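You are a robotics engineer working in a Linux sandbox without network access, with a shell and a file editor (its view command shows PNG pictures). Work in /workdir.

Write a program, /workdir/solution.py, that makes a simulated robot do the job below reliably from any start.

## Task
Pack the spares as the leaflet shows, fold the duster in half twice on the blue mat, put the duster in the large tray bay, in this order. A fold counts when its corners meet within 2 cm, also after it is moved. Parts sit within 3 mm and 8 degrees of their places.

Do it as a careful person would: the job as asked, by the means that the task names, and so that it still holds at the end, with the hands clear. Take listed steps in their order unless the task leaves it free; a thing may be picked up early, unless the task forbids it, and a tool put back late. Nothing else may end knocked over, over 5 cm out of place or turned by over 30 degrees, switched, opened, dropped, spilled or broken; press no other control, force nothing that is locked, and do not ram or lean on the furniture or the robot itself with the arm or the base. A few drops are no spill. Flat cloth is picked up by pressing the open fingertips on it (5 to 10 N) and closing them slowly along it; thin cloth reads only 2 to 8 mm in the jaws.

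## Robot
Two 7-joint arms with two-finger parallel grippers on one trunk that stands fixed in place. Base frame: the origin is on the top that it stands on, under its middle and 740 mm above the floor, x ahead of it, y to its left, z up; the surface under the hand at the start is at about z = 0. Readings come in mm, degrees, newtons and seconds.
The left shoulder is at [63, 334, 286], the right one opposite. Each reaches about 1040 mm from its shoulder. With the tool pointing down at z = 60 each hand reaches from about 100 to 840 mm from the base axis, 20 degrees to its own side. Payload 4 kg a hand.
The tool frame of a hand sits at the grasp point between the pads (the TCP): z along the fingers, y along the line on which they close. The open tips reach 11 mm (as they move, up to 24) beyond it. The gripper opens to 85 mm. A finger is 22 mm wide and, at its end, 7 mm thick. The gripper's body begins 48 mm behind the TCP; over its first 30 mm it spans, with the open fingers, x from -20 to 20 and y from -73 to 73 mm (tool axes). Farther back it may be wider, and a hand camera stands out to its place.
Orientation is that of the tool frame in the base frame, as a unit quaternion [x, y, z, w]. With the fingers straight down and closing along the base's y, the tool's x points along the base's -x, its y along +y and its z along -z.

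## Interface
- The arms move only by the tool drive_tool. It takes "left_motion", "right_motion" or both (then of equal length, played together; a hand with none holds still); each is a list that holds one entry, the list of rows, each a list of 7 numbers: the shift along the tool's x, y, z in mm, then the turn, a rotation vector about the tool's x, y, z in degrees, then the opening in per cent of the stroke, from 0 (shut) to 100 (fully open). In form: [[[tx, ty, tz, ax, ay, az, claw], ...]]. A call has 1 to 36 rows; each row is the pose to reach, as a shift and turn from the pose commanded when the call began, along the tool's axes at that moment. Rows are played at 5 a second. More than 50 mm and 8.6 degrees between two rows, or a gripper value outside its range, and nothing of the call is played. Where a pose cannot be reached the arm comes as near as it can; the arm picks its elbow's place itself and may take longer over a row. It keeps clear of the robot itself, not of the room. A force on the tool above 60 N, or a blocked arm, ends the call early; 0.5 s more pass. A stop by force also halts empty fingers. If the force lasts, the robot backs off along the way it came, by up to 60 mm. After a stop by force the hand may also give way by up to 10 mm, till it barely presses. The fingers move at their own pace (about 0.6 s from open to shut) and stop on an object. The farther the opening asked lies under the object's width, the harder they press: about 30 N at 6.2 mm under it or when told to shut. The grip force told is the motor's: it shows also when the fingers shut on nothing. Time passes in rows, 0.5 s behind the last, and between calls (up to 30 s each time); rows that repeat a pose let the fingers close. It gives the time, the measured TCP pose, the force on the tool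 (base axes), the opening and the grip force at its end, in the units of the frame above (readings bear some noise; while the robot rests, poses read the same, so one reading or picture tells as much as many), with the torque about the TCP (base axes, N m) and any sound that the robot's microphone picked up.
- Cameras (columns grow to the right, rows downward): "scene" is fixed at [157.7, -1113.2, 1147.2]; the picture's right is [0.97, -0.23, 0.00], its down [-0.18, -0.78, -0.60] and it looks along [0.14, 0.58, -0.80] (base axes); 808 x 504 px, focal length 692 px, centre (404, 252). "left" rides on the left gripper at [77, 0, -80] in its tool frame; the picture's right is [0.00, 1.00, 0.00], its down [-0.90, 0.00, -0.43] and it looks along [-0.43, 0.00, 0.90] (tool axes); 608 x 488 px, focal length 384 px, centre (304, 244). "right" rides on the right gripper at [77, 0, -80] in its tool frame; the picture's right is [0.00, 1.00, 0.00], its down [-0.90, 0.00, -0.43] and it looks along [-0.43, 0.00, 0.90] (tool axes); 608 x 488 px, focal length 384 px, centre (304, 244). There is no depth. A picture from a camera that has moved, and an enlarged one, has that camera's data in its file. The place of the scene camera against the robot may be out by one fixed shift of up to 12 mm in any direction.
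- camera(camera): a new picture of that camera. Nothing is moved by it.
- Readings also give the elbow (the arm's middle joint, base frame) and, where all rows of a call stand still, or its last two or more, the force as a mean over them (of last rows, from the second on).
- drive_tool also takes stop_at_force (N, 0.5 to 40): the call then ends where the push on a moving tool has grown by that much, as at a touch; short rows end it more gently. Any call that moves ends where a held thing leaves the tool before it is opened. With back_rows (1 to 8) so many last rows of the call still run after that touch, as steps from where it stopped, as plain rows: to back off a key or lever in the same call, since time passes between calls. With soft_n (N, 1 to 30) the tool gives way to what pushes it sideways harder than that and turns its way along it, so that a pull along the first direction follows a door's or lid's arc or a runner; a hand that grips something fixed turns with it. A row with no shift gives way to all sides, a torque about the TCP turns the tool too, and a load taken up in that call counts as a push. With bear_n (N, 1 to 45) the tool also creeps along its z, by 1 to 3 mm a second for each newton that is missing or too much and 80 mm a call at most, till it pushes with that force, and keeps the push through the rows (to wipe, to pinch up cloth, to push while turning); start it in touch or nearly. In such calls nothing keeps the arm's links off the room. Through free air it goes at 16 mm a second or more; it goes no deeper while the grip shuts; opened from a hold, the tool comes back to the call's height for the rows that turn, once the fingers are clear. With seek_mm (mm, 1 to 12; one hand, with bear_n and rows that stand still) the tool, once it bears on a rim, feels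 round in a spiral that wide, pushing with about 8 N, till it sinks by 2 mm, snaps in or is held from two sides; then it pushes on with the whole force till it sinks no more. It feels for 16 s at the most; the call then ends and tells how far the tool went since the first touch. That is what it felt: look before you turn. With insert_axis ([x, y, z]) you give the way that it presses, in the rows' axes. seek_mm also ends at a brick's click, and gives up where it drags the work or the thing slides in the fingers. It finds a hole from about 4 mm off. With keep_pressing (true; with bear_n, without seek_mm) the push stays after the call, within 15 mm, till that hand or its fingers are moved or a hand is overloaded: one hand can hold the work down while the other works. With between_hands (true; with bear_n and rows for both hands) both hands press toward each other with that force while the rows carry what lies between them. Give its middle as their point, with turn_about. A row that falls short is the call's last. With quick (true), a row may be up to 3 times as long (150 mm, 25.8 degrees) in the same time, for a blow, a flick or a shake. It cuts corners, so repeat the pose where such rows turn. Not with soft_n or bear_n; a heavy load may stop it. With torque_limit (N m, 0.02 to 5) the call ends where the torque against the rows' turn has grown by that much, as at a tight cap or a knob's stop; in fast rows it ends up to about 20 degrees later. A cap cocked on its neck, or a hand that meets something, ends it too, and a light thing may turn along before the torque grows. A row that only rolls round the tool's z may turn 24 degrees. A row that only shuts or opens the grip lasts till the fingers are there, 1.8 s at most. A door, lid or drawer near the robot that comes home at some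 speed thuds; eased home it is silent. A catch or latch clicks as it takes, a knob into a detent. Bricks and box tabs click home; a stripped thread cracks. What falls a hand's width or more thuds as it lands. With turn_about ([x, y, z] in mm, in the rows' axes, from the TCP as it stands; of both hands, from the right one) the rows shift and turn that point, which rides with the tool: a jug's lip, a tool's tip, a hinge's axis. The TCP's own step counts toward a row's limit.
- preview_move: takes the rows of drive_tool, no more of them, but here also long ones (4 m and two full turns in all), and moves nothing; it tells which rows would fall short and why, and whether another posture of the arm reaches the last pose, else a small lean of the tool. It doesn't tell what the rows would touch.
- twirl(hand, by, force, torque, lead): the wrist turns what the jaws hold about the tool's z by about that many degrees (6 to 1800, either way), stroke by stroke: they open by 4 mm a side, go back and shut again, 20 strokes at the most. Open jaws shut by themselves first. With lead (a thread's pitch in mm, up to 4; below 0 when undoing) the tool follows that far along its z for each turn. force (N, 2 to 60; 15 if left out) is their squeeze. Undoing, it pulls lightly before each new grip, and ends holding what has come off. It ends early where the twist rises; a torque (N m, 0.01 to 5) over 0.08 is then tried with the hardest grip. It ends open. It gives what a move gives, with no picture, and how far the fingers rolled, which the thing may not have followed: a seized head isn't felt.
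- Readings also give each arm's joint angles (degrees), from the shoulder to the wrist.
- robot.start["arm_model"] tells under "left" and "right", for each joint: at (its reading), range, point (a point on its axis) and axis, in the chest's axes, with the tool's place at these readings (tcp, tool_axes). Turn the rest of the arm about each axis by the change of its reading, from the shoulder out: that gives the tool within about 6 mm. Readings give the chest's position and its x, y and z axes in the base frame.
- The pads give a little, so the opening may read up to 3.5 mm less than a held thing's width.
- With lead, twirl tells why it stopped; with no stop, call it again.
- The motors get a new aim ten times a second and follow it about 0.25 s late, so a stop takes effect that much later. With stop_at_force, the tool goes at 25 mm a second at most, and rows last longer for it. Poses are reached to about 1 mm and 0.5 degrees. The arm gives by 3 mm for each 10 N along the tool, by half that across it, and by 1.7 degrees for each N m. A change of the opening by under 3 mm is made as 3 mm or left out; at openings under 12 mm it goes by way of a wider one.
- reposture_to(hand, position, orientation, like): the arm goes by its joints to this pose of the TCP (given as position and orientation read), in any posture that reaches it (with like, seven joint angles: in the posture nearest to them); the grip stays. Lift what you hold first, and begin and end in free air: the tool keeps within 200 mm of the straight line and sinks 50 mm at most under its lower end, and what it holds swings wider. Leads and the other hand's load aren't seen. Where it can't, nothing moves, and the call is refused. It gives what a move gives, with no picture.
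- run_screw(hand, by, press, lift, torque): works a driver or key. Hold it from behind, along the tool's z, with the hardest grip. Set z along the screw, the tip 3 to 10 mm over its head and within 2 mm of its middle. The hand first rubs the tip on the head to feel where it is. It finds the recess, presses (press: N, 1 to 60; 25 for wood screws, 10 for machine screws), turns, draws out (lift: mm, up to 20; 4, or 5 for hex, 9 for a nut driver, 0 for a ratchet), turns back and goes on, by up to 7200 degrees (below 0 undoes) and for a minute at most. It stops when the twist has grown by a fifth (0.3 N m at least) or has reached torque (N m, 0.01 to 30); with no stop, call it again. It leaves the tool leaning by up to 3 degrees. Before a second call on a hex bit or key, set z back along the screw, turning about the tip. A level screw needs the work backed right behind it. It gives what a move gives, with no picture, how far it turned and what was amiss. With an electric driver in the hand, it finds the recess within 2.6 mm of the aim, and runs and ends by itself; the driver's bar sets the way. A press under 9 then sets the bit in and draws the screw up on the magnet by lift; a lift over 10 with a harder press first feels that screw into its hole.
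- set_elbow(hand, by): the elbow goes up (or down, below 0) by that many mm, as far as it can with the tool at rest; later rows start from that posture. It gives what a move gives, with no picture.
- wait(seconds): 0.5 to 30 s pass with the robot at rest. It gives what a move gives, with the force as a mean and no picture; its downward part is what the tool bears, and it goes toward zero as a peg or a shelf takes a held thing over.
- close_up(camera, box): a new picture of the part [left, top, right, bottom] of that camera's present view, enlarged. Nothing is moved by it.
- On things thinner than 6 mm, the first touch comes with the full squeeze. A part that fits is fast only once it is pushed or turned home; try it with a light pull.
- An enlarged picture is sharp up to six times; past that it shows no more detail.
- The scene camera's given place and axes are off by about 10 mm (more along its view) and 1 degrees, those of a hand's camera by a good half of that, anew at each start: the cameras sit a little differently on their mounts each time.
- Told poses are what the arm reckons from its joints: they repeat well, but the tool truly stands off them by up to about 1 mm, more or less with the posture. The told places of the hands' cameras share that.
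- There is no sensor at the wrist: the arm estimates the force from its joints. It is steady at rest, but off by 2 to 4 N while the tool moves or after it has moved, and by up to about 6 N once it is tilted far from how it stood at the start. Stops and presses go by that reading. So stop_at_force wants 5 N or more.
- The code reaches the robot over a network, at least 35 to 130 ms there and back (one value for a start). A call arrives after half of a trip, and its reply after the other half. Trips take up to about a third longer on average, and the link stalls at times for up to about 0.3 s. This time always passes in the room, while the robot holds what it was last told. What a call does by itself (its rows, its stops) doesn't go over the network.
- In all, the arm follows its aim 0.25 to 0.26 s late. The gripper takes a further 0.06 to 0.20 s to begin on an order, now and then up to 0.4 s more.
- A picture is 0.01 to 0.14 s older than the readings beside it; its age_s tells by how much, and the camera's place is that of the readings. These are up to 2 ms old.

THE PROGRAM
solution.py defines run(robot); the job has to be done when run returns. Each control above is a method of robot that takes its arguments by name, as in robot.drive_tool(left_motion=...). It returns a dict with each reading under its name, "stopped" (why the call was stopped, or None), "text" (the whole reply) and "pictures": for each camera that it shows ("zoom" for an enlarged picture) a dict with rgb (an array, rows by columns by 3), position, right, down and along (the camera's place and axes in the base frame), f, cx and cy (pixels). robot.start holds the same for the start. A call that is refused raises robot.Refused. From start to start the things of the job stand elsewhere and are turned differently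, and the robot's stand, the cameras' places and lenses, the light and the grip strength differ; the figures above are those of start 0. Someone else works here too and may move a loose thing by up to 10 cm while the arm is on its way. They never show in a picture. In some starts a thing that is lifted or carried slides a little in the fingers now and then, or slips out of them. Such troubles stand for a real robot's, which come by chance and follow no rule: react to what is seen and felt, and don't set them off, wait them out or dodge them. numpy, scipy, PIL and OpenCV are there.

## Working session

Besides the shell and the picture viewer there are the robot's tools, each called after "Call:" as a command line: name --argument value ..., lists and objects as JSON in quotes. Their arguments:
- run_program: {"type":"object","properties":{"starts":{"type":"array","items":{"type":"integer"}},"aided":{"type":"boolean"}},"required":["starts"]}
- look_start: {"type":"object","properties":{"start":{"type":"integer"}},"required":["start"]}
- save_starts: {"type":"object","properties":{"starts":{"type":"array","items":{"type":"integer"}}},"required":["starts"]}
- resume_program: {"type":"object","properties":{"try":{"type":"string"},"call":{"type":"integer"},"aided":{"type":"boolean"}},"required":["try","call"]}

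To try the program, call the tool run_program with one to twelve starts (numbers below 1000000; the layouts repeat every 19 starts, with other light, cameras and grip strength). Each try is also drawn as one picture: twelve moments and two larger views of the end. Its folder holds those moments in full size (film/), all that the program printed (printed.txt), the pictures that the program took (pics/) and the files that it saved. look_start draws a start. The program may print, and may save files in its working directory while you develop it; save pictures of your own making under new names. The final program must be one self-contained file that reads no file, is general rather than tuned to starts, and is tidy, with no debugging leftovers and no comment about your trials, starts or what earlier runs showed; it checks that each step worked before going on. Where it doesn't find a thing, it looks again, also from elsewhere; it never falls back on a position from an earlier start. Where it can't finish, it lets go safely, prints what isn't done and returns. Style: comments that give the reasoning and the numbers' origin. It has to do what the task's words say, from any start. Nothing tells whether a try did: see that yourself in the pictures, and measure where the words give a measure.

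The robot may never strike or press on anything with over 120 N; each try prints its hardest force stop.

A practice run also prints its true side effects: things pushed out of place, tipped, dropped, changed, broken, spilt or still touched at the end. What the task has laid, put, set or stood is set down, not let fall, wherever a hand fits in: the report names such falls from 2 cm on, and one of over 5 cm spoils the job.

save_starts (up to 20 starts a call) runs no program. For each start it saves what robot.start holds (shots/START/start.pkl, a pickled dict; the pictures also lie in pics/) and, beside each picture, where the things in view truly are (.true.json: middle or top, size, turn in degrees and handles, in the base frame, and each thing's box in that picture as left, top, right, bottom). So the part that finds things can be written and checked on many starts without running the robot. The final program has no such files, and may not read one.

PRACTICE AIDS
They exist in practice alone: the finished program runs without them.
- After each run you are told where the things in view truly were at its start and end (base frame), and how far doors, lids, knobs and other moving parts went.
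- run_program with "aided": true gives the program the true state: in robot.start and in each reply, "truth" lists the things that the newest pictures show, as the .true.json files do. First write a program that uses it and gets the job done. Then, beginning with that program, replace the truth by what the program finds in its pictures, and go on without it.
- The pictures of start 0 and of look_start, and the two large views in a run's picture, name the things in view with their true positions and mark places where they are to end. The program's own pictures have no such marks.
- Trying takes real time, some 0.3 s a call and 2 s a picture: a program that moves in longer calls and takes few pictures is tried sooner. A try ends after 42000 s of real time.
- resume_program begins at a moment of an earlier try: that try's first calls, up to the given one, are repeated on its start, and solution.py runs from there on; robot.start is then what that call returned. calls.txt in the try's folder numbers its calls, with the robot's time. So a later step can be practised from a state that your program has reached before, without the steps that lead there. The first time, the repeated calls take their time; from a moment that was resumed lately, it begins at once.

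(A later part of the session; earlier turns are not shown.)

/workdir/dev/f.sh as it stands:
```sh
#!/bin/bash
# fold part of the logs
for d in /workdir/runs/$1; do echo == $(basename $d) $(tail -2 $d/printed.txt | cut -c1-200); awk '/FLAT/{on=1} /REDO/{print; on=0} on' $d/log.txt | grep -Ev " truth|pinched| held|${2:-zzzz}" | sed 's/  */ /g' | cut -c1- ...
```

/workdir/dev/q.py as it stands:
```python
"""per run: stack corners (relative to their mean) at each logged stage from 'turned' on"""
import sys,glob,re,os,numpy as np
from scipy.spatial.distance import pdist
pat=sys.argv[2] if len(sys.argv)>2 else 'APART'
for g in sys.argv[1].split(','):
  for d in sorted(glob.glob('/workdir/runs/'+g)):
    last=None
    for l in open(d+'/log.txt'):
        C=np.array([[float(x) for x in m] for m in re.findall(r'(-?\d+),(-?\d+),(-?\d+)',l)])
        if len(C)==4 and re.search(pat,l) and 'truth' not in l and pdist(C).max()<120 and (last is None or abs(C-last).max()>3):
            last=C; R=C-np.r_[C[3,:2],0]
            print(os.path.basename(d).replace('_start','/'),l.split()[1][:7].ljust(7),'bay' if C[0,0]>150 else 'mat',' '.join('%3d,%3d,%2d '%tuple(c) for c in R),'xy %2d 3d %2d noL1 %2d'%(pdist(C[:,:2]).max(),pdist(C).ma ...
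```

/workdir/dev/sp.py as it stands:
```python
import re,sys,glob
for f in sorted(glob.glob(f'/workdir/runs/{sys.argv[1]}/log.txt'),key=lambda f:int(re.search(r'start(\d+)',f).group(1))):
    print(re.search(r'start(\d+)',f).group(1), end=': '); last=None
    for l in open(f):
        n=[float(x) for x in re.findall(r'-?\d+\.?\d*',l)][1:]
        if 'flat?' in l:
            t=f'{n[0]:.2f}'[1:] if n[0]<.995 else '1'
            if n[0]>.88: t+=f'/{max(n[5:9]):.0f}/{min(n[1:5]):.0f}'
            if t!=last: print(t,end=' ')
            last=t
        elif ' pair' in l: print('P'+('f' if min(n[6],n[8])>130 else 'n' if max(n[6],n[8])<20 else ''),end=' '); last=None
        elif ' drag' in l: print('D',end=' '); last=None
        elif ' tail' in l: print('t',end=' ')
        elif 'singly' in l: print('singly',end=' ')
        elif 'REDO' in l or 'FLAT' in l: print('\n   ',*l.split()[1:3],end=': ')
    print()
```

```bash
cd /workdir && cat dev/src/b_see.py
```

```text
# --------------------------------------------------------------------------- pictures

def soft(margin, width):
    return np.clip(0.5 + margin / width, 0, 1).astype(np.float32)


class View:
    """A hand camera's picture with its corrected pose and white-balanced colour ratios."""

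    def __init__(self, picture, mount=np.zeros(6), white=np.ones(3)):
        self.rgb = np.asarray(picture["rgb"], np.float32)
        self.f = picture["f"]
        self.middle = np.array([picture["cx"], picture["cy"]]) - 0.5
        axes = np.array([picture[k] for k in ("right", "down", "along")], float).T
        self.told = np.array(picture["position"], float), Rotation.from_matrix(axes).as_matrix()
        self.set_mount(mount)
        self.set_white(white)

    def set_mount(self, mount):
        place, axes = self.told
        self.place = place + axes @ mount[:3]
        self.axes = axes @ Rotation.from_rotvec(mount[3:], degrees=True).as_matrix()

    def set_white(self, white):
        # Log ratios don't change with exposure or shade; the 6 counts tame the grain in the dark.
        logs = np.log(cv2.GaussianBlur(self.rgb, (0, 0), 0.7) / np.float32(white) + 6)
        self.rg, self.bg = logs[..., 0] - logs[..., 1], logs[..., 2] - logs[..., 1]
        self.light = logs[..., 1]
        self.maps = {}

    def project(self, points):
        q = (np.asarray(points, float) - self.place) @ self.axes
        return q[..., :2] / np.maximum(q[..., 2:], 1.0) * self.f + self.middle

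    def hit(self, pixels, z):
        """Where the rays of these pixels meet the level z."""
        n = (np.asarray(pixels, float) - self.middle) / self.f
        rays = np.concatenate([n, np.ones_like(n[..., :1])], -1) @ self.axes.T
        return self.place + rays * ((z - self.place[2]) / np.minimum(rays[..., 2:], -1e-3))

    def plan(self, image, frame, z, half, step, outside=0.0):
        """`image` redrawn as a map of the level z: index [i, j] is (u, v) = (i, j) * step - half."""
        g = np.arange(-half, half + step / 2, step)
        px = self.project(frame(g[:, None], g[None, :], z)).astype(np.float32)
        return cv2.remap(image, px[..., 0], px[..., 1], cv2.INTER_LINEAR, borderValue=outside)

    def colour(self, name):
        """How much each pixel has that colour, 0 to 1. The limits lie midway between the colour
        and what surrounds it: wood has rg 0.23 and bg -0.39, the tray 0 and 0, the mat -0.28 and 0.24."""
        if name not in self.maps:
            rg, bg = self.rg, self.bg
            rule = {
                "red": lambda: soft(rg - 0.6, 0.4) * soft(bg + 0.55, 0.15),
                "green": lambda: soft(-0.22 - rg, 0.4) * soft(-0.18 - bg, 0.15),
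                "blue": lambda: soft(bg - 0.3, 0.35),
                "yellow": lambda: soft(-0.74 - bg, 0.45) * soft(0.36 - rg, 0.1),
                "amber": lambda: soft(rg - bg - 0.95, 0.4) * soft(0.56 - rg, 0.1) * soft(rg - 0.2, 0.1),
                "brass": lambda: soft(rg - 0.11, 0.08) * soft(0.52 - rg, 0.1) * soft(-0.58 - bg, 0.25),
                "copper": lambda: soft(rg - 0.5, 0.2) * soft(-0.5 - bg, 0.3),
                "brown": lambda: soft(rg - 0.17, 0.25) * soft(-0.3 - self.shade(), 0.2),
                "black": lambda: soft(-0.8 - self.shade(), 0.3) * soft(0.22 - abs(rg - 0.03), 0.12) * soft(0.3 - abs(bg), 0.15),
                # Steel and white plastic: the tray, which sets the white balance, is 0.12 bluer than they are.
                "plain": lambda: np.maximum(self.colour("bright") * soft(rg - bg - 0.01, 0.04), soft(0.5 - rg + bg, 0.15)
                                            * soft(cv2.GaussianBlur(rg - bg, (0, 0), 1.5) - 0.06, 0.06) * soft(self.shade() + 1, 0.3)),
                "white": lambda: self.pale(0.19) * soft(self.shade() + 0.14, 0.15),
                "bright": lambda: self.pale(0.19) * soft(self.shade() - 0.1, 0.1),
                "wood": lambda: soft(0.11 - abs(rg - 0.24), 0.04) * soft(0.16 - abs(bg + 0.42), 0.06),
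                "mat": lambda: soft(bg - rg - 0.1, 0.5),
                "orange": lambda: soft(rg - 0.42, 0.2) * soft(rg - bg - 0.7, 0.2),   # the duster has rg 0.6, bg -1
            }
            self.maps[name] = rule[name]()
        return self.maps[name]

    def pale(self, limit):
        return soft(limit - abs(self.bg), 0.2) * soft(limit - 0.02 - abs(self.rg), 0.1)

    def shade(self):
        """Log lightness against the tray's floor (wood is 0.22 darker), as the exposure changes with the view."""
        if "shade" not in self.maps:
            grey = (abs(self.rg) < 0.03) & (abs(self.bg) < 0.04) & (self.light > np.median(self.light) - 0.3)
            wood = self.colour("wood") > 0.5
            level = np.percentile(self.light[grey], 70) if grey.mean() > 0.08 else \
                np.median(self.light[wood]) + 0.22 if wood.mean() > 0.02 else np.median(self.light)
            self.maps["shade"] = self.light - level
        return self.maps["shade"]

    def outline(self, centre, size, band, yaw=0.0):
        """Pixel outline of an upright cylinder (equal sizes) or box between two heights."""
        if size[0] == size[1]:
            a = np.linspace(0, 2 * np.pi, 40, endpoint=False)
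            u, v = np.cos(a), np.sin(a)
        else:
            u, v = np.array([1, 1, -1, -1]), np.array([1, -1, -1, 1])
        frame = Frame(centre, yaw)
        rims = [frame(u * size[0] / 2, v * size[1] / 2, z) for z in band]
        return cv2.convexHull(self.project(np.concatenate(rims)).astype(np.float32))[:, 0]

    def match(self, likeness, shape, centre, z, reach):
        """Slide a silhouette over a colour map. `shape(paint, centre)` gives its inside and the part
        that may have any colour. Returns the best centre and the contrast to the fringe (1 is perfect)."""
        centre, quality = at_height(centre, z), 0.0
        for _ in range(2):
            px = self.project(centre)
            scale = self.f / max((centre - self.place) @ self.axes[:, 2], 40.0)
            half, slide = int(44 * scale) + 4, int(reach * scale) + 2
            corner = np.round(px).astype(int) - half
            if not (0 <= px[0] < likeness.shape[1] and 0 <= px[1] < likeness.shape[0]):
                return centre, 0.0

            def paint(polygon):
                fine = np.zeros((8 * half + 4, 8 * half + 4), np.uint8)
                cv2.fillConvexPoly(fine, np.round(((polygon - corner + 0.5) * 4 - 0.5) * 16).astype(np.int32), 1, shift=4)
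                return fine

            inside, free = shape(paint, centre)
            fringe = (cv2.distanceTransform(1 - inside, cv2.DIST_L2, 3) < max(10 * scale, 8)) & (inside == 0)
            inside, fringe = (np.float32(m & (free == 0)) for m in (inside > 0, fringe))
            kernel = inside / max(inside.sum(), 1) - fringe / max(fringe.sum(), 1)
            kernel = 16 * cv2.resize(kernel, (2 * half + 1,) * 2, interpolation=cv2.INTER_AREA)
            pad = half + slide + 1
            x, y = corner - slide + pad
            window = np.pad(likeness, pad)[y:y + 2 * (half + slide) + 1, x:x + 2 * (half + slide) + 1]
            score = cv2.matchTemplate(window, kernel, cv2.TM_CCORR)
            smooth = cv2.GaussianBlur(score, (0, 0), 0.8)
            i, j = np.array(np.unravel_index(smooth[1:-1, 1:-1].argmax(), (2 * slide - 1,) * 2)) + 1
            vertex = [0.5 * (a - c) / min(a - 2 * b + c, -1e-6) for a, b, c in (smooth[i, j - 1:j + 2], smooth[i - 1:i + 2, j])]
            centre = self.hit(px + np.array([j, i]) - slide + np.clip(vertex, -1, 1), z)
            quality, reach = float(score[i, j]), 2.0
        return centre, quality

    def holder(self, spare, tray, reach):
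        """Centre and quality of the empty holder of a part."""
        inner = np.array(spare.size) + 2 * spare.play
        # Of the white frame only the top is lighter than the floor.
        band = (RING_TOP, RING_TOP) if spare.boxy else (TRAY_FLOOR, RING_TOP)

        def shape(paint, c):
            low, high = (paint(self.outline(c, inner, [z], tray.yaw)) for z in band)
            return paint(self.outline(c, inner + 2 * RING_WALL, band, tray.yaw)) - (low & high), 0 * low

        # On the grey floor half of a ring's own tint is enough to tell it.
        tint = {"amber": -0.45 - self.bg, "yellow": -0.55 - self.bg, "red": self.rg - 0.5}
        likeness = soft(tint[spare.holder], 0.5) if spare.holder in tint else self.colour(spare.holder)
        return self.match(likeness, shape, tray(*spare.seat), np.mean(band), reach)

    def part(self, spare, near, reach, seated=False):
        """Foot, turn (None if it shows none) and quality of a part standing at the height of `near`."""
        floor = near[2]
        band = floor + np.array((spare.height,) * 2 if spare.boxy else spare.band)
        likeness = self.colour("white" if spare.boxy else spare.colour)
        # Cap, tip or label cover a part of the colour: (width, heights) of what to leave out.
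        cover = {"amber": (18, (47, 62)), "blue": (27, (32,)), "black": (1, (34,)), "plain": (12, (32,))}
        width, heights = cover.get(spare.colour, (9, (31, 38)))

        def fit(centre, yaw, reach):
            def shape(paint, c):
                inside = paint(self.outline(c, spare.size, band, yaw))
                free = paint(self.outline(c, (width, width), np.array(heights) + floor))
                if seated and spare.holder != "brown":   # the holder has the part's colour, so leave it out too
                    outer = np.array(spare.size) + 2 * (spare.play + RING_WALL + 1)
                    free |= paint(self.outline(c, outer, (floor, RING_TOP), yaw)) & (1 - inside)
                return inside, free
            return self.match(likeness, shape, centre, band.mean(), reach)

        if spare.boxy:
            # Its sides are white too, but lie in half shade: keep what is nearly as light as the top.
            plan = self.plan(np.where(likeness > 0.5, self.light, 0).astype(np.float32), Frame(near, 0), band[1], 20, 1)
            top = np.percentile(plan[plan > 0], 85) if (plan > 0).any() else 0.0
            likeness = likeness * soft(self.light - top + 0.09, 0.08)
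            yaw = self.grain(likeness, near, band[1], 24 + min(reach, 6))
            centre, _ = fit(near, yaw, reach)
            yaw = self.grain(likeness, centre, band[1], 24)
            centre, quality = fit(centre, yaw, 2)
        else:
            centre, quality = fit(near, 0.0, reach)
            yaw = self.grain(soft(0.3 - self.bg, 0.4), centre, band[1], 16) if spare.colour == "blue" else None
        return at_height(centre, floor), yaw, quality

    def printed(self, centre):
        """Whether the white face with this centre bears letters."""
        face = self.plan(self.light, Frame(centre, 0), centre[2], 6, 0.5)
        return np.ptp(np.percentile(face, (10, 90))) > 0.15

    def grain(self, likeness, centre, z, radius):
        """Direction of the long side of the oblong patch (a label, a box's top) round `centre`."""
        patch = self.plan(likeness, Frame(centre, 0), z, radius, 0.25)
        g = np.linspace(-radius, radius, len(patch))
        mask = np.uint8((patch > 0.5) & (np.hypot(g[:, None], g[None, :]) < radius))
        mask = cv2.morphologyEx(mask, cv2.MORPH_CLOSE, np.ones((7, 7), np.uint8))
        blobs = cv2.findContours(mask, cv2.RETR_EXTERNAL, cv2.CHAIN_APPROX_SIMPLE)[0]
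        if not blobs:
            return 0.0
        m = cv2.moments(cv2.convexHull(max(blobs, key=cv2.contourArea)))
        return np.degrees(0.5 * np.arctan2(2 * m["mu11"], m["mu02"] - m["mu20"]))

    def spots(self, colour):
        """Pixels of each patch of a colour that isn't far too large or small for a part."""
        labels, _ = ndimage.label(ndimage.binary_opening(self.colour(colour) > 0.5, np.ones((4, 4))))
        for k, box in enumerate(ndimage.find_objects(labels), 1):
            pixels = np.argwhere(labels[box] == k)[:, ::-1] + (box[1].start, box[0].start)
            centre = self.hit(pixels.mean(axis=0), 20)
            area = len(pixels) * ((centre - self.place) @ self.axes[:, 2] / self.f) ** 2
            if 50 < area < 5000 and np.linalg.norm(centre - self.place) < 900:
                yield pixels

    def tray(self):
        """The tray's frame, from the pattern of its bright rings; None if they don't show."""
        middle, half, step = self.hit(self.middle, RING_TOP), 400, 2.0
        frame, maps = Frame(middle, 0), []
        g = np.hypot(*np.mgrid[-16:17, -16:17]) * step
        for spare in RINGED:
            r = spare.size[0] / 2 + spare.play + RING_WALL / 2
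            on, off = np.float32(abs(g - r) < 3), np.float32(abs(g - r - 9) < 2)
            plan = self.plan(self.colour(spare.holder), frame, 12, half, step)
            maps.append(cv2.dilate(cv2.filter2D(plan, -1, on / on.sum() - off / off.sum()), np.ones((3, 3))))
        best = (0.0, None)
        for yaw in range(-180, 180, 2):
            offsets = [Frame((0, 0), yaw)(s.seat[0], s.seat[1] - 97)[:2] / step for s in RINGED]
            score = sum(np.roll(m, -np.round(o).astype(int), (0, 1)) for m, o in zip(maps, offsets))
            if score.max() > best[0]:
                rows = frame(*(np.array(np.unravel_index(score.argmax(), score.shape)) * step - half))
                best = (score.max(), Frame(rows - 97 * heading(yaw + 90), yaw))
        return best[1] if best[0] > 1.0 else None   # at least two or three rings agree

    def mat(self):
        """The mat's frame, to within a quarter turn, from where blue ends in a square; None if it doesn't show."""
        frame, half, step = Frame(self.hit(self.middle, MAT_TOP), 0), 500, 5.0
        blue = self.plan(self.colour("mat"), frame, MAT_TOP, half, step)
        best = (0.0, None)
        for yaw in range(0, 90, 2):
            beyond = abs(Frame((0, 0), yaw).local(np.dstack(np.mgrid[-62:63, -62:63] * step))).max(axis=2) - MAT_HALF
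            on, off = (np.float32(abs(beyond - side) < 12) for side in (-12, 12))
            score = cv2.filter2D(blue, -1, on / on.sum() - off / off.sum(), borderType=cv2.BORDER_CONSTANT)
            if score.max() > best[0]:
                best = (score.max(), Frame(frame(*(np.array(np.unravel_index(score.argmax(), score.shape)) * step - half)), yaw))
        return best[1] if best[0] > 0.35 else None   # more than one side agrees

    def mat_edge(self, side, reach):
        """Pixels of the mat's edge that the frame `side` points at, wherever wood adjoins it."""
        along, out = np.meshgrid(np.arange(-180, 181, 15), np.arange(-reach, reach + 0.1, 0.5), indexing="ij")
        px = self.project(side(MAT_HALF + out, along, MAT_TOP)).astype(np.float32)
        blue, wood, red = (cv2.remap(image, px[..., 0], px[..., 1], cv2.INTER_LINEAR)
                           for image in (self.colour("mat"), self.colour("wood"), self.rgb[..., 0].copy()))
        clear = (blue[:, :3].mean(axis=1) > 0.8) & (wood[:, -3:].mean(axis=1) > 0.4)
        rise = np.maximum(np.gradient(red, axis=1), 0) ** 3 + 1e-9
        return self.project(side(MAT_HALF + (rise * out).sum(axis=1) / rise.sum(axis=1), along[:, 0], MAT_TOP))[clear]


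def fit_mount(views, misses, frame, mount):
    """Bundle adjustment: the camera's error on its mount and a thing's frame that together explain
    where it showed. `misses(frame)` gives what is left unexplained, in pixels."""
    def residuals(x):
        for view in views:
            view.set_mount(x[:6])
        # Weak priors: a mount is out by about 6 mm (more along the view) and 0.6 degrees; marks are read to 0.3 px.
        return np.concatenate(misses(Frame(x[6:8], x[8])) + [0.3 * x[:6] / (6, 6, 15, 0.6, 0.6, 0.6)])

    x = least_squares(residuals, np.r_[mount, frame.centre[:2], frame.yaw], method="lm").x
    x = least_squares(residuals, x, loss="soft_l1", f_scale=0.4).x
    return x[:6], Frame(x[6:8], x[8]), float(np.median(np.abs(residuals(x)[:-6])))


def fit_pose(spare, views, known, colour, seeds, floor, rounds=9, crowd=1500):
    """Foot, rotation and quality (0 to 1) of a part that may lie any way: a crowd of guesses, each
    with its stretch of that `colour` at one of `seeds`, is bred toward the pose whose surface best covers
    its colours in all views. `known(view)` masks what else may have those colours."""
    rng = np.random.default_rng(0)
    proofs = []
    for view in views:
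        proof = np.array([2 * view.colour(band[0]) - 1 for band in spare.bands])
        proofs.append(np.pad(np.where(known(view) & (proof > 0), 0.2 * proof, proof), ((0, 0), (1, 1), (1, 1))))
    pivot = spare.skin[spare.colours == colour, 2].mean() * UP
    telling = (spare.colours == spare.colour) | (spare.colours == "copper")

    def rate(places, turns):
        matrices = turns.as_matrix().transpose(0, 2, 1)
        points, normals = places[:, None] + (spare.skin - pivot) @ matrices, spare.normals @ matrices
        agreed = matched = shown = 0.0
        for view, proof in zip(views, proofs):
            ray = view.place - places
            facing = np.maximum(normals @ (ray / np.linalg.norm(ray, axis=1, keepdims=True))[..., None], 0)[..., 0]
            px = np.clip(np.round(view.project(points)).astype(int) + 1, 0, np.array(proof.shape[:0:-1]) - 1)
            votes = facing * proof[spare.paint, px[..., 1], px[..., 0]]
            agreed += votes.sum(axis=1) / len(views)
            matched += np.maximum(votes, 0) @ telling
            shown += facing @ telling
        # It can't reach into the floor under it, and of two poses that look alike it is in the lower, resting one.
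        sunk = np.maximum(floor - points[..., 2].min(axis=1), 0)
        upward = abs(matrices[:, :, 2])
        resting = upward.max(axis=1) if spare.boxy else np.maximum(upward[:, 2], np.hypot(upward[:, 0], upward[:, 1]))
        merit = agreed - 2 * sunk - 0.15 * points[..., 2].mean(axis=1) + 5 * resting ** 60
        return merit, matched / (shown + 1)

    places = seeds[rng.integers(len(seeds), size=crowd)]
    # Two thirds of the guesses begin standing or lying flat, the rest anyhow.
    tilts = np.c_[rng.uniform(0, 360, crowd), 90 * rng.integers(3, size=crowd), 90 * rng.integers(2, size=crowd)]
    tilts[::3, 1:] = rng.uniform(0, 180, tilts[::3, 1:].shape)
    turns = Rotation.from_euler("ZYZ", tilts, degrees=True)
    for k in range(rounds):
        merit, quality = rate(places, turns)
        # Fewer and fewer parents, so that a pose and its reverse both get their chance.
        best = np.argsort(-merit)[:max(4, crowd // 8 >> k)]
        result = places[best[0]] - turns[best[0]].apply(pivot), turns[best[0]], float(quality[best[0]])
        parents = best[np.arange(crowd) % len(best)]
        spread = 0.75 ** k * rng.normal(size=(2, crowd, 3)) * rng.random((2, crowd, 1))
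        spread[1, rng.random(crowd) < 0.5, :2] = 0   # half of the children only swivel
        spread[:, :len(best)] = 0
        places = places[parents] + 7 * spread[0]
        turns = Rotation.from_rotvec(35 * spread[1], degrees=True) * turns[parents]
    return result
```

```bash
cd /workdir && bash dev/f.sh '191_start{59,60,62,63}' 'arched|opened|gate|landed|corner' 135 2>/dev/null | head -5; for s in 59 60 62 63; do bash dev/f.sh 191_start$s 'arched|opened|gate|landed|corner|in seat' 135; done
```

```text
== 191_start{59,60,62,63}
== 191_start59 Not done: the duster is not folded and put away (the duster does not lie in the bay with its corners together).
[298] FLAT 466 162,-74,6 175,190,11 -96,211,6 -111,-59,17 |384
[314] measure [294. 138.7 274.4 133.9] [20.8 5.2 1.5 0.5] 17.79 True 182,129,7 163,158,12 -110,157,12 -93,159,4 |294
[314] REDO 508
[556] FLAT 1099 137,-75,23 154,186,9 -115,192,15 -107,-78,19 |371
[572] measure [270.1 139.9 277.5 133.8] [0.6 5.9 1.8 0.2] 3.47 True 159,151,14 164,159,19 -93,155,39 -95,154,11 |259
[576] HALF 2.22 16.71 1.08 4.18 3.46
[583] taken 61 21.18 2.6 129,132,4 137,132,19 -93,155,39 -95,154,11 |233
[590] turned 35 -127,153,33 -137,160,23 -128,156,14 -101,151,4 |42
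[595] smoothed -130,154,29 -136,161,21 -129,156,13 -101,151,4 |40
[600] smoothed -129,156,25 -136,163,19 -131,156,13 -101,151,4 |40
[604] measure [139.5 144. 142.3 138.9] [ 2.1 0.3 10.3 1.9] 8.38 True -129,156,25 -136,163,19 -131,156,13 -101,151,4 |40
[606] APART left 7.98 12.38 13.58 -129,156,25 -136,163,19 -131,156,13 -101,151,4 |40
[611] measure [139.7 143.3 141.6 138.6] [ 2.7 1. 10.1 1.4] 8 True -129,156,25 -136,163,19 -131,156,13 -101,151,4 |40
[620] taken 61 0 9.2 -126,154,27 -132,161,23 -127,157,15 -102,151,4 |37
[626] !! right F [ 5.6 -4.6 10.5]
[630] taken 74 0 8.9 -131,150,34 -140,160,17 -132,156,12 -105,153,4 |40
[636] !! right F [ 4.5 -2.8 12.1]
[640] taken 67 0 9.2 -134,152,31 -141,160,15 -133,157,11 -105,152,4 |39
[653] patted 296,-11,25 288,-3,20 289,-8,19 282,-10,5 |24
[657] measure [133.9 143.6 114.3 135.7] [6. 6.5 4.5 2.3] 5.12 True 296,-11,25 288,-3,20 289,-8,19 282,-10,5 |24
[657] REDO 1296
== 191_start60 Done: the spares are packed, and the folded duster lies in the bay.
[389] FLAT 623 159,-66,8 156,210,2 -114,206,1 -116,-67,4 |388
[405] measure [275.2 134. 274.8 138.2] [3.3 1.3 1.1 0.5] 4.25 True 165,156,9 165,160,10 -107,159,9 -110,158,8 |275
[409] HALF 3.88 0.38 1.46 1.89 -0.45
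[416] taken 61 18.71 6.8 139,132,11 138,147,26 -107,159,9 -110,158,7 |251
[423] turned 35 -88,150,20 -96,158,12 -108,158,8 -111,158,7 |27
[428] smoothed -89,153,20 -96,158,12 -108,158,8 -111,158,7 |26
[433] smoothed -91,156,17 -95,160,11 -108,158,8 -111,158,6 |23
[437] measure [139.5 139.8 139.4 140.1] [2. 2.3 3.1 0.8] 2.43 True -91,156,17 -95,160,11 -108,158,8 -111,158,6 |23
[439] APART left 20.25 21.16 13.6 -91,156,17 -95,160,11 -108,158,8 -111,158,6 |23
[444] measure [139.4 139.2 139.4 139.8] [2. 1.9 2.7 0.8] 3.51 True -91,156,17 -95,160,11 -108,158,8 -111,158,6 |23
[453] taken 61 0 10.4 -90,152,17 -93,156,10 -106,155,8 -109,154,6 |22
[463] taken 74 0 7.5 -91,150,16 -92,157,10 -104,155,8 -107,154,6 |19
[469] !! right F [ 3.7 -4. 11.3]
[473] taken 67 0 7.5 -86,149,15 -88,156,10 -100,155,8 -102,154,6 |19
[486] patted 316,-8,18 312,-3,13 300,-3,9 297,-3,7 |23
[490] measure [126.1 137.1 121.9 139.5] [0.1 2. 2. 2.2] 2.36 True 316,-8,18 312,-3,13 300,-3,9 297,-3,7 |23
[492] APART right 17.18 17.02 -2.53 316,-8,18 312,-3,13 300,-3,9 297,-3,7 |23
[509] MISPLACED []
== 191_start62 Not done: the duster is not folded and put away (the duster does not lie in the bay with its corners together).
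[323] FLAT 546 159,-76,4 167,193,4 -79,202,6 -113,-69,16 |383
[339] measure [282.6 134.1 279.5 139.7] [11. 1.7 3.6 0.8] 9.46 True 163,168,15 171,145,4 -85,157,5 -110,152,10 |281
[343] HALF 25.99 8.88 23.99 8.82 18.04
[343] REDO 593
[397] FLAT 727 152,-81,22 179,188,8 -95,191,9 -101,-81,11 |388
[413] measure [286.2 135.1 275.9 133.2] [19.4 7.7 9. 6.7] 15.7 True 158,148,4 176,124,12 -92,142,11 -109,145,4 |286
[417] HALF 28.34 21.87 30.77 17.52 34.69
[417] REDO 776
== 191_start63 Not done: the duster is not folded and put away (the duster does not lie in the bay with its corners together).
[309] FLAT 498 156,-78,7 153,183,15 -113,187,15 -113,-81,16 |378
[325] measure [279.8 136.8 275.4 136.3] [10.4 4.6 1. 1. ] 6.72 True 173,149,6 165,149,20 -104,154,16 -102,158,4 |277
[329] HALF 15.52 5.99 11.94 4.02 -13.76
[336] taken 61 10.33 6.7 132,130,15 135,140,29 -104,154,17 -102,158,4 |240
[343] turned 35 -48,144,23 -94,146,22 -103,156,15 -102,158,4 |59
[348] smoothed -91,149,33 -96,142,19 -103,156,15 -102,158,4 |32
[353] smoothed -94,152,27 -94,143,18 -104,157,15 -102,158,4 |25
[357] measure [140.6 138.3 136.2 139.4] [5.3 2.4 1.8 1. ] 3.4 True -94,152,27 -94,143,18 -104,157,15 -102,158,4 |25
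[359] APART left 10.84 15.38 16.5 -94,152,27 -94,143,18 -104,157,15 -102,158,4 |25
[364] measure [140.8 137. 135.9 139.5] [5.5 2.5 0.7 1.4] 2.91 True -94,152,27 -94,143,18 -104,157,15 -102,158,4 |25
[373] taken 61 0 10.7 -103,149,25 -103,139,19 -115,153,14 -107,157,4 |23
[383] taken 74 0 8 -99,153,23 -105,141,17 -116,153,14 -107,157,4 |21
[393] taken 67 0 8 -91,154,22 -99,140,18 -111,153,15 -106,156,4 |23
[406] patted 310,-11,25 299,-27,20 288,-15,16 288,-15,5 |30
[410] measure [138.7 141. 133.8 138.4] [1.5 6.1 0.8 1. ] 4.19 True 310,-11,25 299,-27,20 288,-15,16 288,-15,5 |30
[412] APART right 18.54 21.37 8.93 310,-11,25 299,-27,20 288,-15,16 288,-15,5 |30
[412] REDO 693
[640] FLAT 1247 155,-90,14 174,169,19 -92,192,3 -98,-78,4 |375
[656] measure [285.1 144.3 274.3 132.5] [13.9 12. 1.3 5.4] 15.19 True 175,146,7 147,155,38 -106,143,7 -95,170,14 |281
[660] HALF 41.4 29.11 43.1 28.7 -50.24
[660] REDO 1294
```

```bash
cd /workdir && for s in 64 65 66 67; do bash dev/f.sh 191_start$s 'arched|opened|gate|landed|corner|in seat' 135; done; python3 dev/sp.py '191_*' | cut -c1-600
```

```text
== 191_start64 Done: the spares are packed, and the folded duster lies in the bay.
[435] FLAT 696 147,-80,4 160,194,12 -105,203,17 -120,-61,7 |380
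[446] measure [270.7 241.1 273.7 282.1] [4.8 7.1 3.8 7.3] 5.24 True 145,-79,4 160,193,11 -111,186,17 -121,-44,6 |369
[446] REDO 725
[501] FLAT 858 157,-70,8 174,187,4 -100,194,14 -104,-79,11 |385
[509] !! right F [-1.2 -2.1 11.9]
[517] measure [279.3 138.5 280.1 134.6] [9.4 3.6 3.6 0.6] 7.02 True 161,138,14 166,151,8 -104,158,19 -107,156,9 |274
[521] HALF 9.15 6.88 1.13 4.42 3.02
[528] taken 61 20.9 4.3 137,126,4 90,154,31 -104,158,19 -107,156,9 |247
[535] turned 35 -93,143,39 -103,136,15 -105,158,16 -107,156,9 |36
[540] smoothed -102,150,25 -105,137,13 -107,159,14 -107,156,9 |21
[545] smoothed -103,154,12 -104,137,12 -109,157,11 -107,156,9 |21
[549] measure [136.9 138.6 140.4 139.9] [3.5 1.3 4.3 1.4] 3.05 True -103,154,12 -104,137,12 -109,157,11 -107,156,9 |21
[551] APART left 5.22 7.38 10.31 -103,154,12 -104,137,12 -109,157,11 -107,156,9 |21
[556] measure [137.2 138.6 139.6 138.8] [3.5 2.1 3.4 1.4] 2.76 True -103,154,12 -104,137,12 -109,157,11 -107,156,9 |21
[565] taken 61 0 4.9 -102,151,13 -107,136,12 -112,156,13 -108,156,7 |21
[578] patted 291,-1,18 275,-9,15 275,4,12 275,3,7 |20
[582] measure [138.1 137.9 134.8 138.2] [6.2 0.7 1.9 1.8] 4.16 True 291,-1,18 275,-9,15 275,4,12 275,3,7 |20
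[584] APART right 16.91 17.46 10.07 291,-1,18 275,-9,15 275,4,12 275,3,7 |20
[601] MISPLACED []
== 191_start65 Not done: the duster is not folded and put away (the duster does not lie in the bay with its corners together).
[457] FLAT 778 155,-71,4 157,187,18 -108,194,4 -104,-59,4 |373
[472] measure [274.9 143. 279.8 120.6] [11.7 17.1 2.7 8.2] 11.59 True 161,143,19 173,131,20 -89,158,15 -104,142,19 |277
[476] HALF 22.59 21.08 15.84 23.82 30.12
[476] REDO 824
[582] FLAT 1087 159,-67,14 139,205,12 -117,182,8 -106,-71,4 |372
[598] measure [274.1 134. 269.3 137.9] [ 4.3 11.7 1.3 0.4] 8.03 True 169,153,6 163,157,21 -98,150,14 -103,148,13 |272
[602] HALF 8.38 12.57 6.24 7.75 0.93
[609] taken 61 19.59 3.6 143,125,4 128,153,26 -98,150,14 -103,148,13 |247
[616] turned 35 -62,157,40 -76,121,19 -100,153,14 -103,148,12 |50
[621] smoothed -70,156,38 -82,127,17 -100,153,14 -104,149,10 |45
[626] smoothed -68,161,32 -82,126,14 -101,153,13 -104,149,10 |44
[633] smoothed -68,164,29 -82,125,14 -101,153,13 -104,149,10 |44
[635] measure [149.6 141.5 139.6 139.9] [ 3.8 10.7 0.3 2.4] 8.1 True -68,164,29 -82,125,14 -101,153,13 -104,149,10 |44
[637] APART left 42.08 41.77 30.71 -68,164,29 -82,125,14 -101,153,13 -104,149,10 |44
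[642] measure [149.9 142.1 140.4 139.6] [ 3.6 11.3 0.4 2.3] 8.02 True -68,164,29 -82,125,14 -101,153,13 -104,149,10 |44
[647] !! right F [ 1.4 -1.1 14.1]
[652] taken 61 0 8.7 -69,159,34 -85,124,15 -103,151,14 -104,149,10 |44
[658] !! right F [ 6.4 -4.2 9.6]
[662] taken 74 0 5.9 -76,151,37 -95,123,17 -116,150,12 -108,153,6 |47
[675] patted 321,-5,37 302,-35,16 275,-11,15 274,-13,13 |54
[679] measure [148.7 136.4 147.9 142.8] [3.9 4.1 2.8 2. ] 3.81 True 321,-5,37 302,-35,16 275,-11,15 274,-13,13 |54
[681] APART right 58.83 64.38 33.08 321,-5,37 302,-35,16 275,-11,15 274,-13,13 |54
[681] REDO 1299
== 191_start66 Not done: the duster is not folded and put away (the duster could not be spread flat).
== 191_start67 Not done: the duster is not folded and put away (the duster does not lie in the bay with its corners together).
[282] FLAT 401 157,-84,16 168,188,4 -105,191,4 -107,-65,4 |379
[298] measure [286.4 138.9 274.8 134.4] [10.9 4.4 0.5 1.3] 9.13 True 168,157,4 180,145,6 -90,155,9 -104,156,10 |285
[302] HALF 9.65 14.89 15.87 13.19 24.94
[309] taken 61 34.71 3.2 139,139,31 115,145,32 -90,155,9 -104,156,10 |244
[316] turned 35 -84,162,26 -103,150,7 -94,156,9 -104,157,8 |29
[321] smoothed -88,162,22 -103,151,8 -94,156,9 -104,157,8 |23
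[326] smoothed -89,162,20 -103,151,8 -94,156,9 -104,157,8 |22
[330] measure [138.9 146.2 135.2 134.5] [0.6 9.6 0.3 0.8] 7.62 True -89,162,20 -103,151,8 -94,156,9 -104,157,8 |22
[332] APART left 15.87 17.92 10.96 -89,162,20 -103,151,8 -94,156,9 -104,157,8 |22
[337] measure [139.6 145.4 134.2 135.6] [0.8 8.6 0.3 0.4] 6.84 True -89,162,20 -103,151,8 -94,156,9 -104,157,8 |22
[342] !! right F [ 3.5 -3.1 11.6]
[346] taken 61 0 4.8 -85,159,22 -104,150,8 -94,156,8 -104,157,8 |25
[359] patted 309,2,21 290,-8,10 297,-5,10 277,-8,10 |34
[363] measure [144.8 144.8 131.6 136.2] [0.6 9.7 3.7 3.5] 8.08 True 309,2,21 290,-8,10 297,-5,10 277,-8,10 |34
[365] APART right 32 31.72 18.77 309,2,21 290,-8,10 297,-5,10 277,-8,10 |34
[365] REDO 562
[575] FLAT 1079 165,-81,4 152,187,15 -115,186,16 -102,-82,16 |387
[591] measure [265.8 111. 276.9 136.3] [8.1 0.5 3.9 0.4] 7.13 True 151,158,17 154,142,17 -109,135,12 -74,101,4 |263
[591] REDO 1122
56: 
57: 
58: .23 D t .44 P .94/8/236 Pf 1/6/267 
    FLAT 582: 
    REDO 782: .26 D .28 D .27 D t .30 Pf .61 Pn .80 P .94/21/256 .95/24/256 1/27/269 1/33/268 1/39/271 Pf 1/24/264 .99/24/267 1/37/271 .97/25/254 .83 P 1/31/271 Pf 1/31/270 1/24/265 1/22/267 .99/40/271 .99/45/266 P singly t .63 P singly .33 D t .51 P .87 Pf 
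59: .22 D t .42 P .71 P 1/11/259 1/5/260 
    FLAT 466: 
    REDO 508: .52 D t .37 P .82 P singly t .35 P .73 D .73 Pf .77 P .93/21/256 .94/14/256 .98/13/259 .96/40/264 .94/28/252 Pn .97/11/262 .97/8/262 
    FLAT 1099: 
    REDO 1296: 
60: .22 D t .44 P .95/13/238 .95/11/237 .96/10/241 .96/8/240 Pf .97/4/250 Pf .99/9/257 1/4/256 1/4/265 
    FLAT 623: 
61: 
62: .22 D t .41 P .77 P .98/12/252 .99/7/251 Pn 1/7/264 
    FLAT 546: 
    REDO 593: .52 D t .61 P .98/7/260 1/8/263 
    FLAT 727: 
    REDO 776: 
63: .23 D t .44 P .90/11/230 .91/11/231 .97/10/257 .98/5/256 Pn 1/4/264 
    FLAT 498: 
    REDO 693: .26 D .25 D t .19 D t .45 P .87 Pf .94/9/256 .95/8/256 Pn .94/11/251 .95/9/250 .97/7/248 Pf .98/12/254 .98/7/256 Pf .97/7/255 P .92/8/247 .94/7/256 
    FLAT 1247: 
    REDO 1294: 
64: .22 D t .43 P .84 P .98/10/262 .99/16/260 .95/15/247 .95/13/248 Pf 1/10/263 1/6/264 
    FLAT 696: 
    REDO 725: .96/8/240 Pf 1/7/254 .99/6/251 P .98/9/262 .99/9/263 
    FLAT 858: 
65: .22 D t .50 P .53 P singly t .56 D t .49 P .96/14/262 .96/10/262 .97/6/261 
    FLAT 778: 
    REDO 824: .49 D .48 Pf .49 P .61 P .67 P .96/11/261 .97/8/261 
    FLAT 1087: 
    REDO 1299: 
66: .22 D t .23 D t .66 P .83 Pn .93/11/239 1/21/268 1/19/272 1/16/271 Pf 1/16/272 1/16/273 1/15/273 1/17/271 1/18/272 Pf 1/18/267 1/18/268 1/19/266 1/20/266 Pf 1/20/268 1/20/269 1/19/272 1/18/271 1/19/272 Pf 1/17/270 1/19/270 1/22/271 1/19/272 1/20/272 Pf 1/19/272 1/20/272 1/20/270 1/19/270 1/21/270 Pf singly .41 P .41 D .40 P .65 D t 
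67: .22 D t .52 P .97/10/265 .98/5/264 
    FLAT 401: 
    REDO 562: .25 D .17 D t .20 D t .45 P .55 P .62 P .94/13/249 .95/9/245 .96/11/244 Pn .98/3/259 .98/3/258 
    FLAT 1079: 
    REDO 1122: 
```

```bash
cd /workdir && sed -i 's/ and (last is None or abs(C-last).max()>3)/ and (len(sys.argv)>3 or last is None or abs(C-last).max()>3)/' dev/q.py && python3 dev/q.py '191_*,190_*' 'APART left|arched|taken|gate|landed|opened|patted' all | cut -c1-110; bash dev/f.sh 191_start58 'arched|opened|gate|landed|corner|in seat' 135 | head -20
```

```text
191/58 APART   mat  14,  1,15    8,-10,10    4,  2, 9    0,  0, 8  xy 14 3d 15 noL1 12
191/58 arched  mat  15,  1,16    9,-11,11    4,  2, 9    0,  0, 8  xy 15 3d 17 noL1 14
191/58 taken   mat  13,  0,15    9,-11,10    4,  1, 8    0,  0, 7  xy 14 3d 15 noL1 14
191/58 arched  mat  14, -1,16    9,-11,11    3,  2, 8    0,  0, 7  xy 14 3d 16 noL1 14
191/58 taken   mat  14, -2,19    6,-11,13    2,  3, 8    0,  0, 6  xy 14 3d 19 noL1 14
191/58 arched  mat  17, -1,21    1,-12,13   -4, -1, 7    0,  0, 5  xy 21 3d 25 noL1 12
191/58 taken   mat  19, -3,20    2,-13,13   -3, -1, 7    0,  0, 6  xy 22 3d 25 noL1 13
191/58 gate    mat  20, -2, 9    4,-11, 8    0, -1, 8    0,  0, 7  xy 20 3d 20 noL1 11
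191/58 landed  bay  26, -1,21    8,-12,15    1, -1, 9    0,  0, 8  xy 26 3d 29 noL1 14
191/58 opened  bay  26,  0,20    9,-12,15    2, -2, 9    0,  0, 8  xy 26 3d 28 noL1 15
191/58 patted  bay  25,  1,20    9,-11,14    1,  0, 9    0,  0, 8  xy 25 3d 27 noL1 14
191/59 APART   mat -28,  5,25  -35, 12,19  -30,  5,13    0,  0, 4  xy 37 3d 39 noL1 37
191/59 arched  mat -27,  2,27  -33,  9,22  -27,  5,15    0,  0, 4  xy 34 3d 38 noL1 34
191/59 taken   mat -24,  3,27  -30, 10,23  -25,  6,15    0,  0, 4  xy 31 3d 36 noL1 31
191/59 arched  mat -25,  2,28  -32,  9,22  -25,  6,15    0,  0, 4  xy 33 3d 37 noL1 33
191/59 taken   mat -26, -3,34  -35,  7,17  -27,  3,12    0,  0, 4  xy 35 3d 39 noL1 35
191/59 arched  mat -26,  0,32  -35,  6,22  -27,  4,12    0,  0, 4  xy 35 3d 39 noL1 35
191/59 taken   mat -29,  0,31  -36,  8,15  -28,  5,11    0,  0, 4  xy 36 3d 39 noL1 36
191/59 gate    mat   3,  3,16    3, 10,12    2,  5,11    0,  0, 4  xy 10 3d 13 noL1 10
191/59 landed  bay  12, -1,25    6,  7,20    7,  3,19    0,  0, 5  xy 12 3d 23 noL1  9
191/59 opened  bay  12,  0,25    6,  8,20    7,  3,19    0,  0, 5  xy 12 3d 23 noL1 10
191/59 patted  bay  14, -1,25    6,  7,20    7,  2,19    0,  0, 5  xy 14 3d 24 noL1  9
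191/60 APART   mat  20, -2,17   16,  2,11    3,  0, 8    0,  0, 6  xy 20 3d 22 noL1 16
191/60 arched  mat  21, -2,17   16,  1,11    3,  0, 8    0,  0, 7  xy 21 3d 23 noL1 16
191/60 taken   mat  19, -2,17   16,  2,10    3,  1, 8    0,  0, 6  xy 19 3d 22 noL1 16
191/60 arched  mat  17, -4,17   14,  1,11    2,  0, 8    0,  0, 6  xy 17 3d 20 noL1 14
191/60 taken   mat  16, -4,16   15,  3,10    3,  1, 8    0,  0, 6  xy 16 3d 19 noL1 15
191/60 arched  mat  18, -2,17   15,  3,11    3,  1, 7    0,  0, 6  xy 18 3d 21 noL1 15
191/60 taken   mat  16, -5,15   14,  2,10    2,  1, 8    0,  0, 6  xy 16 3d 19 noL1 14
191/60 gate    mat  10, -8,15   11, -4,10    2,  0, 6    0,  0, 4  xy 12 3d 16 noL1 11
191/60 landed  bay  16, -5,16   14,  2,12    2,  1, 9    0,  0, 7  xy 16 3d 19 noL1 14
191/60 opened  bay  17, -4,18   14,  1,13    2,  1, 9    0,  0, 8  xy 17 3d 20 noL1 14
191/60 patted  bay  19, -5,18   15,  0,13    3,  0, 9    0,  0, 7  xy 19 3d 22 noL1 15
191/63 APART   mat   8, -6,27    8,-15,18   -2, -1,15    0,  0, 4  xy 17 3d 25 noL1 17
191/63 arched  mat   9, -5,24    9,-15,18   -2, -1,14    0,  0, 4  xy 17 3d 22 noL1 17
191/63 taken   mat   4, -8,25    4,-18,19   -8, -4,14    0,  0, 4  xy 18 3d 23 noL1 18
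191/63 arched  mat  10, -4,22    4,-16,17   -8, -4,14    0,  0, 4  xy 18 3d 21 noL1 16
191/63 taken   mat   8, -4,23    2,-16,17   -9, -4,14    0,  0, 4  xy 17 3d 21 noL1 16
191/63 arched  mat  13, -1,21    6,-16,18   -7, -4,15    0,  0, 4  xy 20 3d 22 noL1 17
191/63 taken   mat  15, -2,22    7,-16,18   -5, -3,15    0,  0, 4  xy 20 3d 23 noL1 17
191/63 gate    mat   5,  0,21   -2,-13,15   -5, -1,14    0,  0, 4  xy 14 3d 17 noL1 13
191/63 landed  bay  22,  5,23   12,-12,20    0,  0,15    0,  0, 5  xy 22 3d 28 noL1 16
191/63 opened  bay  23,  5,24   11,-12,20    0,  0,16    0,  0, 5  xy 23 3d 30 noL1 16
191/63 patted  bay  22,  4,25   11,-12,20    0,  0,16    0,  0, 5  xy 22 3d 30 noL1 16
191/64 APART   mat   4, -2,12    3,-19,12   -2,  1,11    0,  0, 9  xy 20 3d 20 noL1 20
191/64 arched  mat   6, -4,13    3,-19,13   -1,  0,12    0,  0, 9  xy 19 3d 19 noL1 19
191/64 taken   mat   6, -5,13    1,-20,12   -4,  0,13    0,  0, 7  xy 20 3d 20 noL1 20
191/64 gate    mat  12, -5,12   -3,-20,10   -2,  1,10    0,  0, 7  xy 21 3d 21 noL1 21
191/64 landed  bay  16, -4,18    1,-12,15   -1,  1,12    0,  0, 6  xy 17 3d 20 noL1 13
191/64 opened  bay  17, -4,18    2,-12,15    0,  1,12    0,  0, 7  xy 17 3d 20 noL1 13
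191/64 patted  bay  16, -4,18    0,-12,15    0,  1,12    0,  0, 7  xy 17 3d 19 noL1 13
191/65 APART   mat  36, 15,29   22,-24,14    3,  4,13    0,  0,10  xy 41 3d 44 noL1 33
191/65 arched  mat  37, 13,32   21,-24,14    3,  4,14    0,  0,11  xy 40 3d 44 noL1 33
191/65 taken   mat  35, 10,34   19,-25,15    1,  2,14    0,  0,10  xy 38 3d 43 noL1 32
191/65 arched  mat  38, 11,35   18,-25,15   -1,  1,14    0,  0, 9  xy 41 3d 47 noL1 32
191/65 taken   mat  32, -2,37   13,-30,17   -8, -3,12    0,  0, 6  xy 40 3d 47 noL1 34
191/65 gate    mat  33,  0,28   16,-30,12    4,  2,14    0,  0,10  xy 34 3d 38 noL1 34
191/65 landed  bay  45,  8,34   29,-24,17    1,  1,16    0,  0,13  xy 45 3d 50 noL1 37
191/65 opened  bay  46,  8,36   28,-22,16    1,  2,15    0,  0,13  xy 46 3d 52 noL1 36
191/65 patted  bay  47,  8,37   28,-22,16    1,  2,15    0,  0,13  xy 47 3d 53 noL1 36
191/67 APART   mat  15,  5,20    1, -6, 8   10, -1, 9    0,  0, 8  xy 17 3d 21 noL1 10
191/67 arched  mat  18,  3,22    1, -6, 8    9,  0, 8    0,  0, 7  xy 19 3d 23 noL1 10
191/67 taken   mat  19,  2,22    0, -7, 8   10, -1, 8    0,  0, 8  xy 21 3d 25 noL1 11
191/67 gate    mat  25,  5,12   10, -2, 8   18, -1, 7    0,  0, 8  xy 25 3d 25 noL1 18
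191/67 landed  bay  33, 11,21   13,  1,10   19,  3, 9    0,  0,10  xy 34 3d 36 noL1 19
191/67 opened  bay  33, 10,21   13,  0,10   19,  2, 9    0,  0,10  xy 34 3d 36 noL1 19
191/67 patted  bay  32, 10,21   13,  0,10   20,  3,10    0,  0,10  xy 33 3d 35 noL1 20
190/44 APART   mat   5, -1,14   -2,  9, 9    6,  8, 6    0,  0, 6  xy 12 3d 13 noL1 10
190/44 arched  mat  10, -1,13   -2,  9,10    6,  8, 7    0,  0, 7  xy 15 3d 15 noL1 10
190/44 taken   mat   2, -6,14  -10,  5,11   -5,  3, 6    0,  0, 5  xy 16 3d 16 noL1 11
190/44 gate    mat  11, -5, 9    4,  8, 5    7,  4, 4    0,  0, 4  xy 14 3d 15 noL1  8
190/44 landed  bay  15, -3,15    3,  7,13    7,  5, 8    0,  0, 7  xy 15 3d 17 noL1  8
190/44 opened  bay  14, -3,15    3,  7,12    5,  5, 8    0,  0, 8  xy 14 3d 15 noL1  7
190/44 patted  bay  13, -2,14    3,  7,12    5,  5, 8    0,  0, 7  xy 13 3d 14 noL1  7
190/45 APART   mat  -9,  8,17  -10,  1,12  -11, -6,10    0,  0, 8  xy 14 3d 15 noL1 12
190/45 arched  mat  -6,  6,14   -9,  1,11  -12, -6,10    0,  0, 8  xy 13 3d 14 noL1 13
190/45 taken   mat  -8,  3, 8   -8, -1, 9  -11, -7,10    0,  0, 8  xy 13 3d 13 noL1 13
190/45 gate    mat  14, 10, 4    7,  4, 8    1, -4,10    0,  0, 8  xy 19 3d 20 noL1 10
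190/45 landed  bay  11, 11,10    9,  3,13    5, -4,15    0,  0,13  xy 16 3d 16 noL1  9
190/45 opened  bay  11, 11,10    8,  3,13    5, -4,15    0,  0,13  xy 16 3d 16 noL1  8
190/45 patted  bay  11, 11,10    7,  3,13    4, -3,15    0,  0,13  xy 15 3d 16 noL1  7
190/47 APART   mat  -7,  6,19  -11,  5,16    1,  3, 5    0,  0, 4  xy 12 3d 17 noL1 12
190/47 arched  mat  -6,  4,19  -10,  4,18    1,  2, 5    0,  0, 4  xy 11 3d 17 noL1 11
190/47 taken   mat  -9,  1,19  -18,  2,14   -6,  0, 6    0,  0, 4  xy 18 3d 20 noL1 18
190/47 gate    mat  31,  0,10    1,  0,19    1, -1, 6    0,  0, 4  xy 31 3d 31 noL1  1
190/47 landed  bay  38,  9,15    5,  0,23    3, -1, 7    0,  0, 5  xy 39 3d 40 noL1  5
190/47 opened  bay  36, 11,14    5, -1,23    3, -1, 7    0,  0, 5  xy 37 3d 38 noL1  5
190/47 patted  bay  36, 11,14    6, -1,23    6,  0, 7    0,  0, 5  xy 37 3d 38 noL1  6
190/49 APART   mat -14, -1,13  -16,  3,13  -16, -4, 4    0,  0, 4  xy 16 3d 18 noL1 16
190/49 arched  mat -11, -1,20  -17,  5,16  -17, -3, 4    0,  0, 4  xy 17 3d 21 noL1 17
190/49 taken   mat  -9, -2,22  -15,  3,16  -17, -4, 4    0,  0, 4  xy 17 3d 20 noL1 17
190/49 gate    mat -14,  8,13  -15,  9, 8  -18,  2, 4    0,  0, 4  xy 18 3d 18 noL1 18
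190/49 landed  bay -10, -1,26  -15,  2,19  -18, -5, 5    0,  0, 5  xy 18 3d 23 noL1 18
190/49 opened  bay -12,  0,23  -15,  2,16  -18, -5, 5    0,  0, 5  xy 18 3d 21 noL1 18
190/49 patted  bay -12, -1,23  -16,  2,16  -17, -5, 5    0,  0, 5  xy 17 3d 21 noL1 17
190/51 APART   mat  -8,  4,14  -22,-28,13    7,  7,12    0,  0, 9  xy 45 3d 45 noL1 45
190/51 arched  mat  -4,  4,14  -20,-26,15    7,  7,12    0,  0, 9  xy 42 3d 42 noL1 42
190/51 taken   mat  14, 17,18  -23,-25,14    8,  7,16    0,  0, 8  xy 55 3d 56 noL1 44
190/51 gate    mat  23,  9, 7  -24,-17, 7   15,  2,12    0,  0, 9  xy 53 3d 53 noL1 43
190/51 landed  bay  27, 15,14   -7,-24,18   22,  5,19    0,  0, 9  xy 51 3d 51 noL1 41
190/51 opened  bay  28, 16,14   -6,-23,17   23,  6,18    0,  0, 9  xy 51 3d 51 noL1 41
190/51 patted  bay  28, 15,15   -6,-24,16   23,  5,19    0,  0, 8  xy 51 3d 51 noL1 41
190/52 APART   mat -16, -2, 8  -37, -2, 4  -20, -4, 4    0,  0, 4  xy 37 3d 37 noL1 37
190/52 arched  mat -14, -2, 8  -35, -2, 4  -20, -4, 4    0,  0, 4  xy 35 3d 35 noL1 35
190/52 taken   mat -13, -3, 8  -34, -3, 4  -18, -4, 4    0,  0, 4  xy 34 3d 34 noL1 34
190/52 gate    mat -17,  6, 7  -35,  9, 4  -19,  2, 4    0,  0,10  xy 36 3d 36 noL1 36
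190/52 landed  bay -26, -5,10  -38, -2, 5  -21, -5, 5    0,  0, 5  xy 38 3d 38 noL1 38
190/52 opened  bay -26, -5,11  -37, -2, 5  -21, -6, 5    0,  0, 5  xy 37 3d 37 noL1 37
190/52 patted  bay -25, -6,11  -37, -2, 5  -21, -6, 5    0,  0, 6  xy 37 3d 37 noL1 37
== 191_start58 Not done: the duster is not folded and put away (the duster could not be spread flat).
[396] FLAT 582 161,-66,4 155,204,3 -110,206,1 -111,-64,4 |384
[412] measure [281.5 141. 272.9 127.8] [7.9 8.2 4.4 6.4] 12.56 True 173,142,11 176,132,8 -90,158,15 -100,150,15 |276
[416] HALF 13.1 10.05 9.97 11.55 12.35
[423] taken 61 26.78 6.7 151,115,13 138,134,29 -90,157,15 -100,150,15 |253
[430] turned 35 -87,155,22 -90,142,13 -93,157,8 -100,155,8 |19
[435] smoothed -86,154,19 -91,144,12 -94,158,9 -100,155,8 |17
[440] smoothed -86,156,15 -92,145,10 -96,157,9 -100,155,8 |15
[444] measure [140.3 139.4 139.6 138.6] [0.6 4.2 1.7 0.8] 2.96 True -86,156,15 -92,145,10 -96,157,9 -100,155,8 |15
[446] APART left 14.08 16.02 15.26 -86,156,15 -92,145,10 -96,157,9 -100,155,8 |15
[451] measure [141.3 139.2 139.7 137.7] [0.7 5. 1.6 0.4] 4.13 True -86,156,15 -92,145,10 -96,157,9 -100,155,8 |15
[460] taken 61 0 10.4 -84,152,15 -88,141,10 -93,153,8 -97,152,7 |15
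[470] taken 74 0 10.7 -83,150,19 -91,141,13 -95,155,8 -97,152,6 |19
[480] taken 67 0 10.7 -79,150,20 -96,140,13 -101,152,7 -98,153,6 |26
[493] patted 310,-5,20 294,-17,14 286,-6,9 285,-6,8 |28
[497] measure [144.8 135.4 139.1 141.7] [0.2 2.1 0.8 0.9] 2.7 True 310,-5,20 294,-17,14 286,-6,9 285,-6,8 |28
[499] APART right 26.6 27.26 23.13 310,-5,20 294,-17,14 286,-6,9 285,-6,8 |28
[499] REDO 782
```

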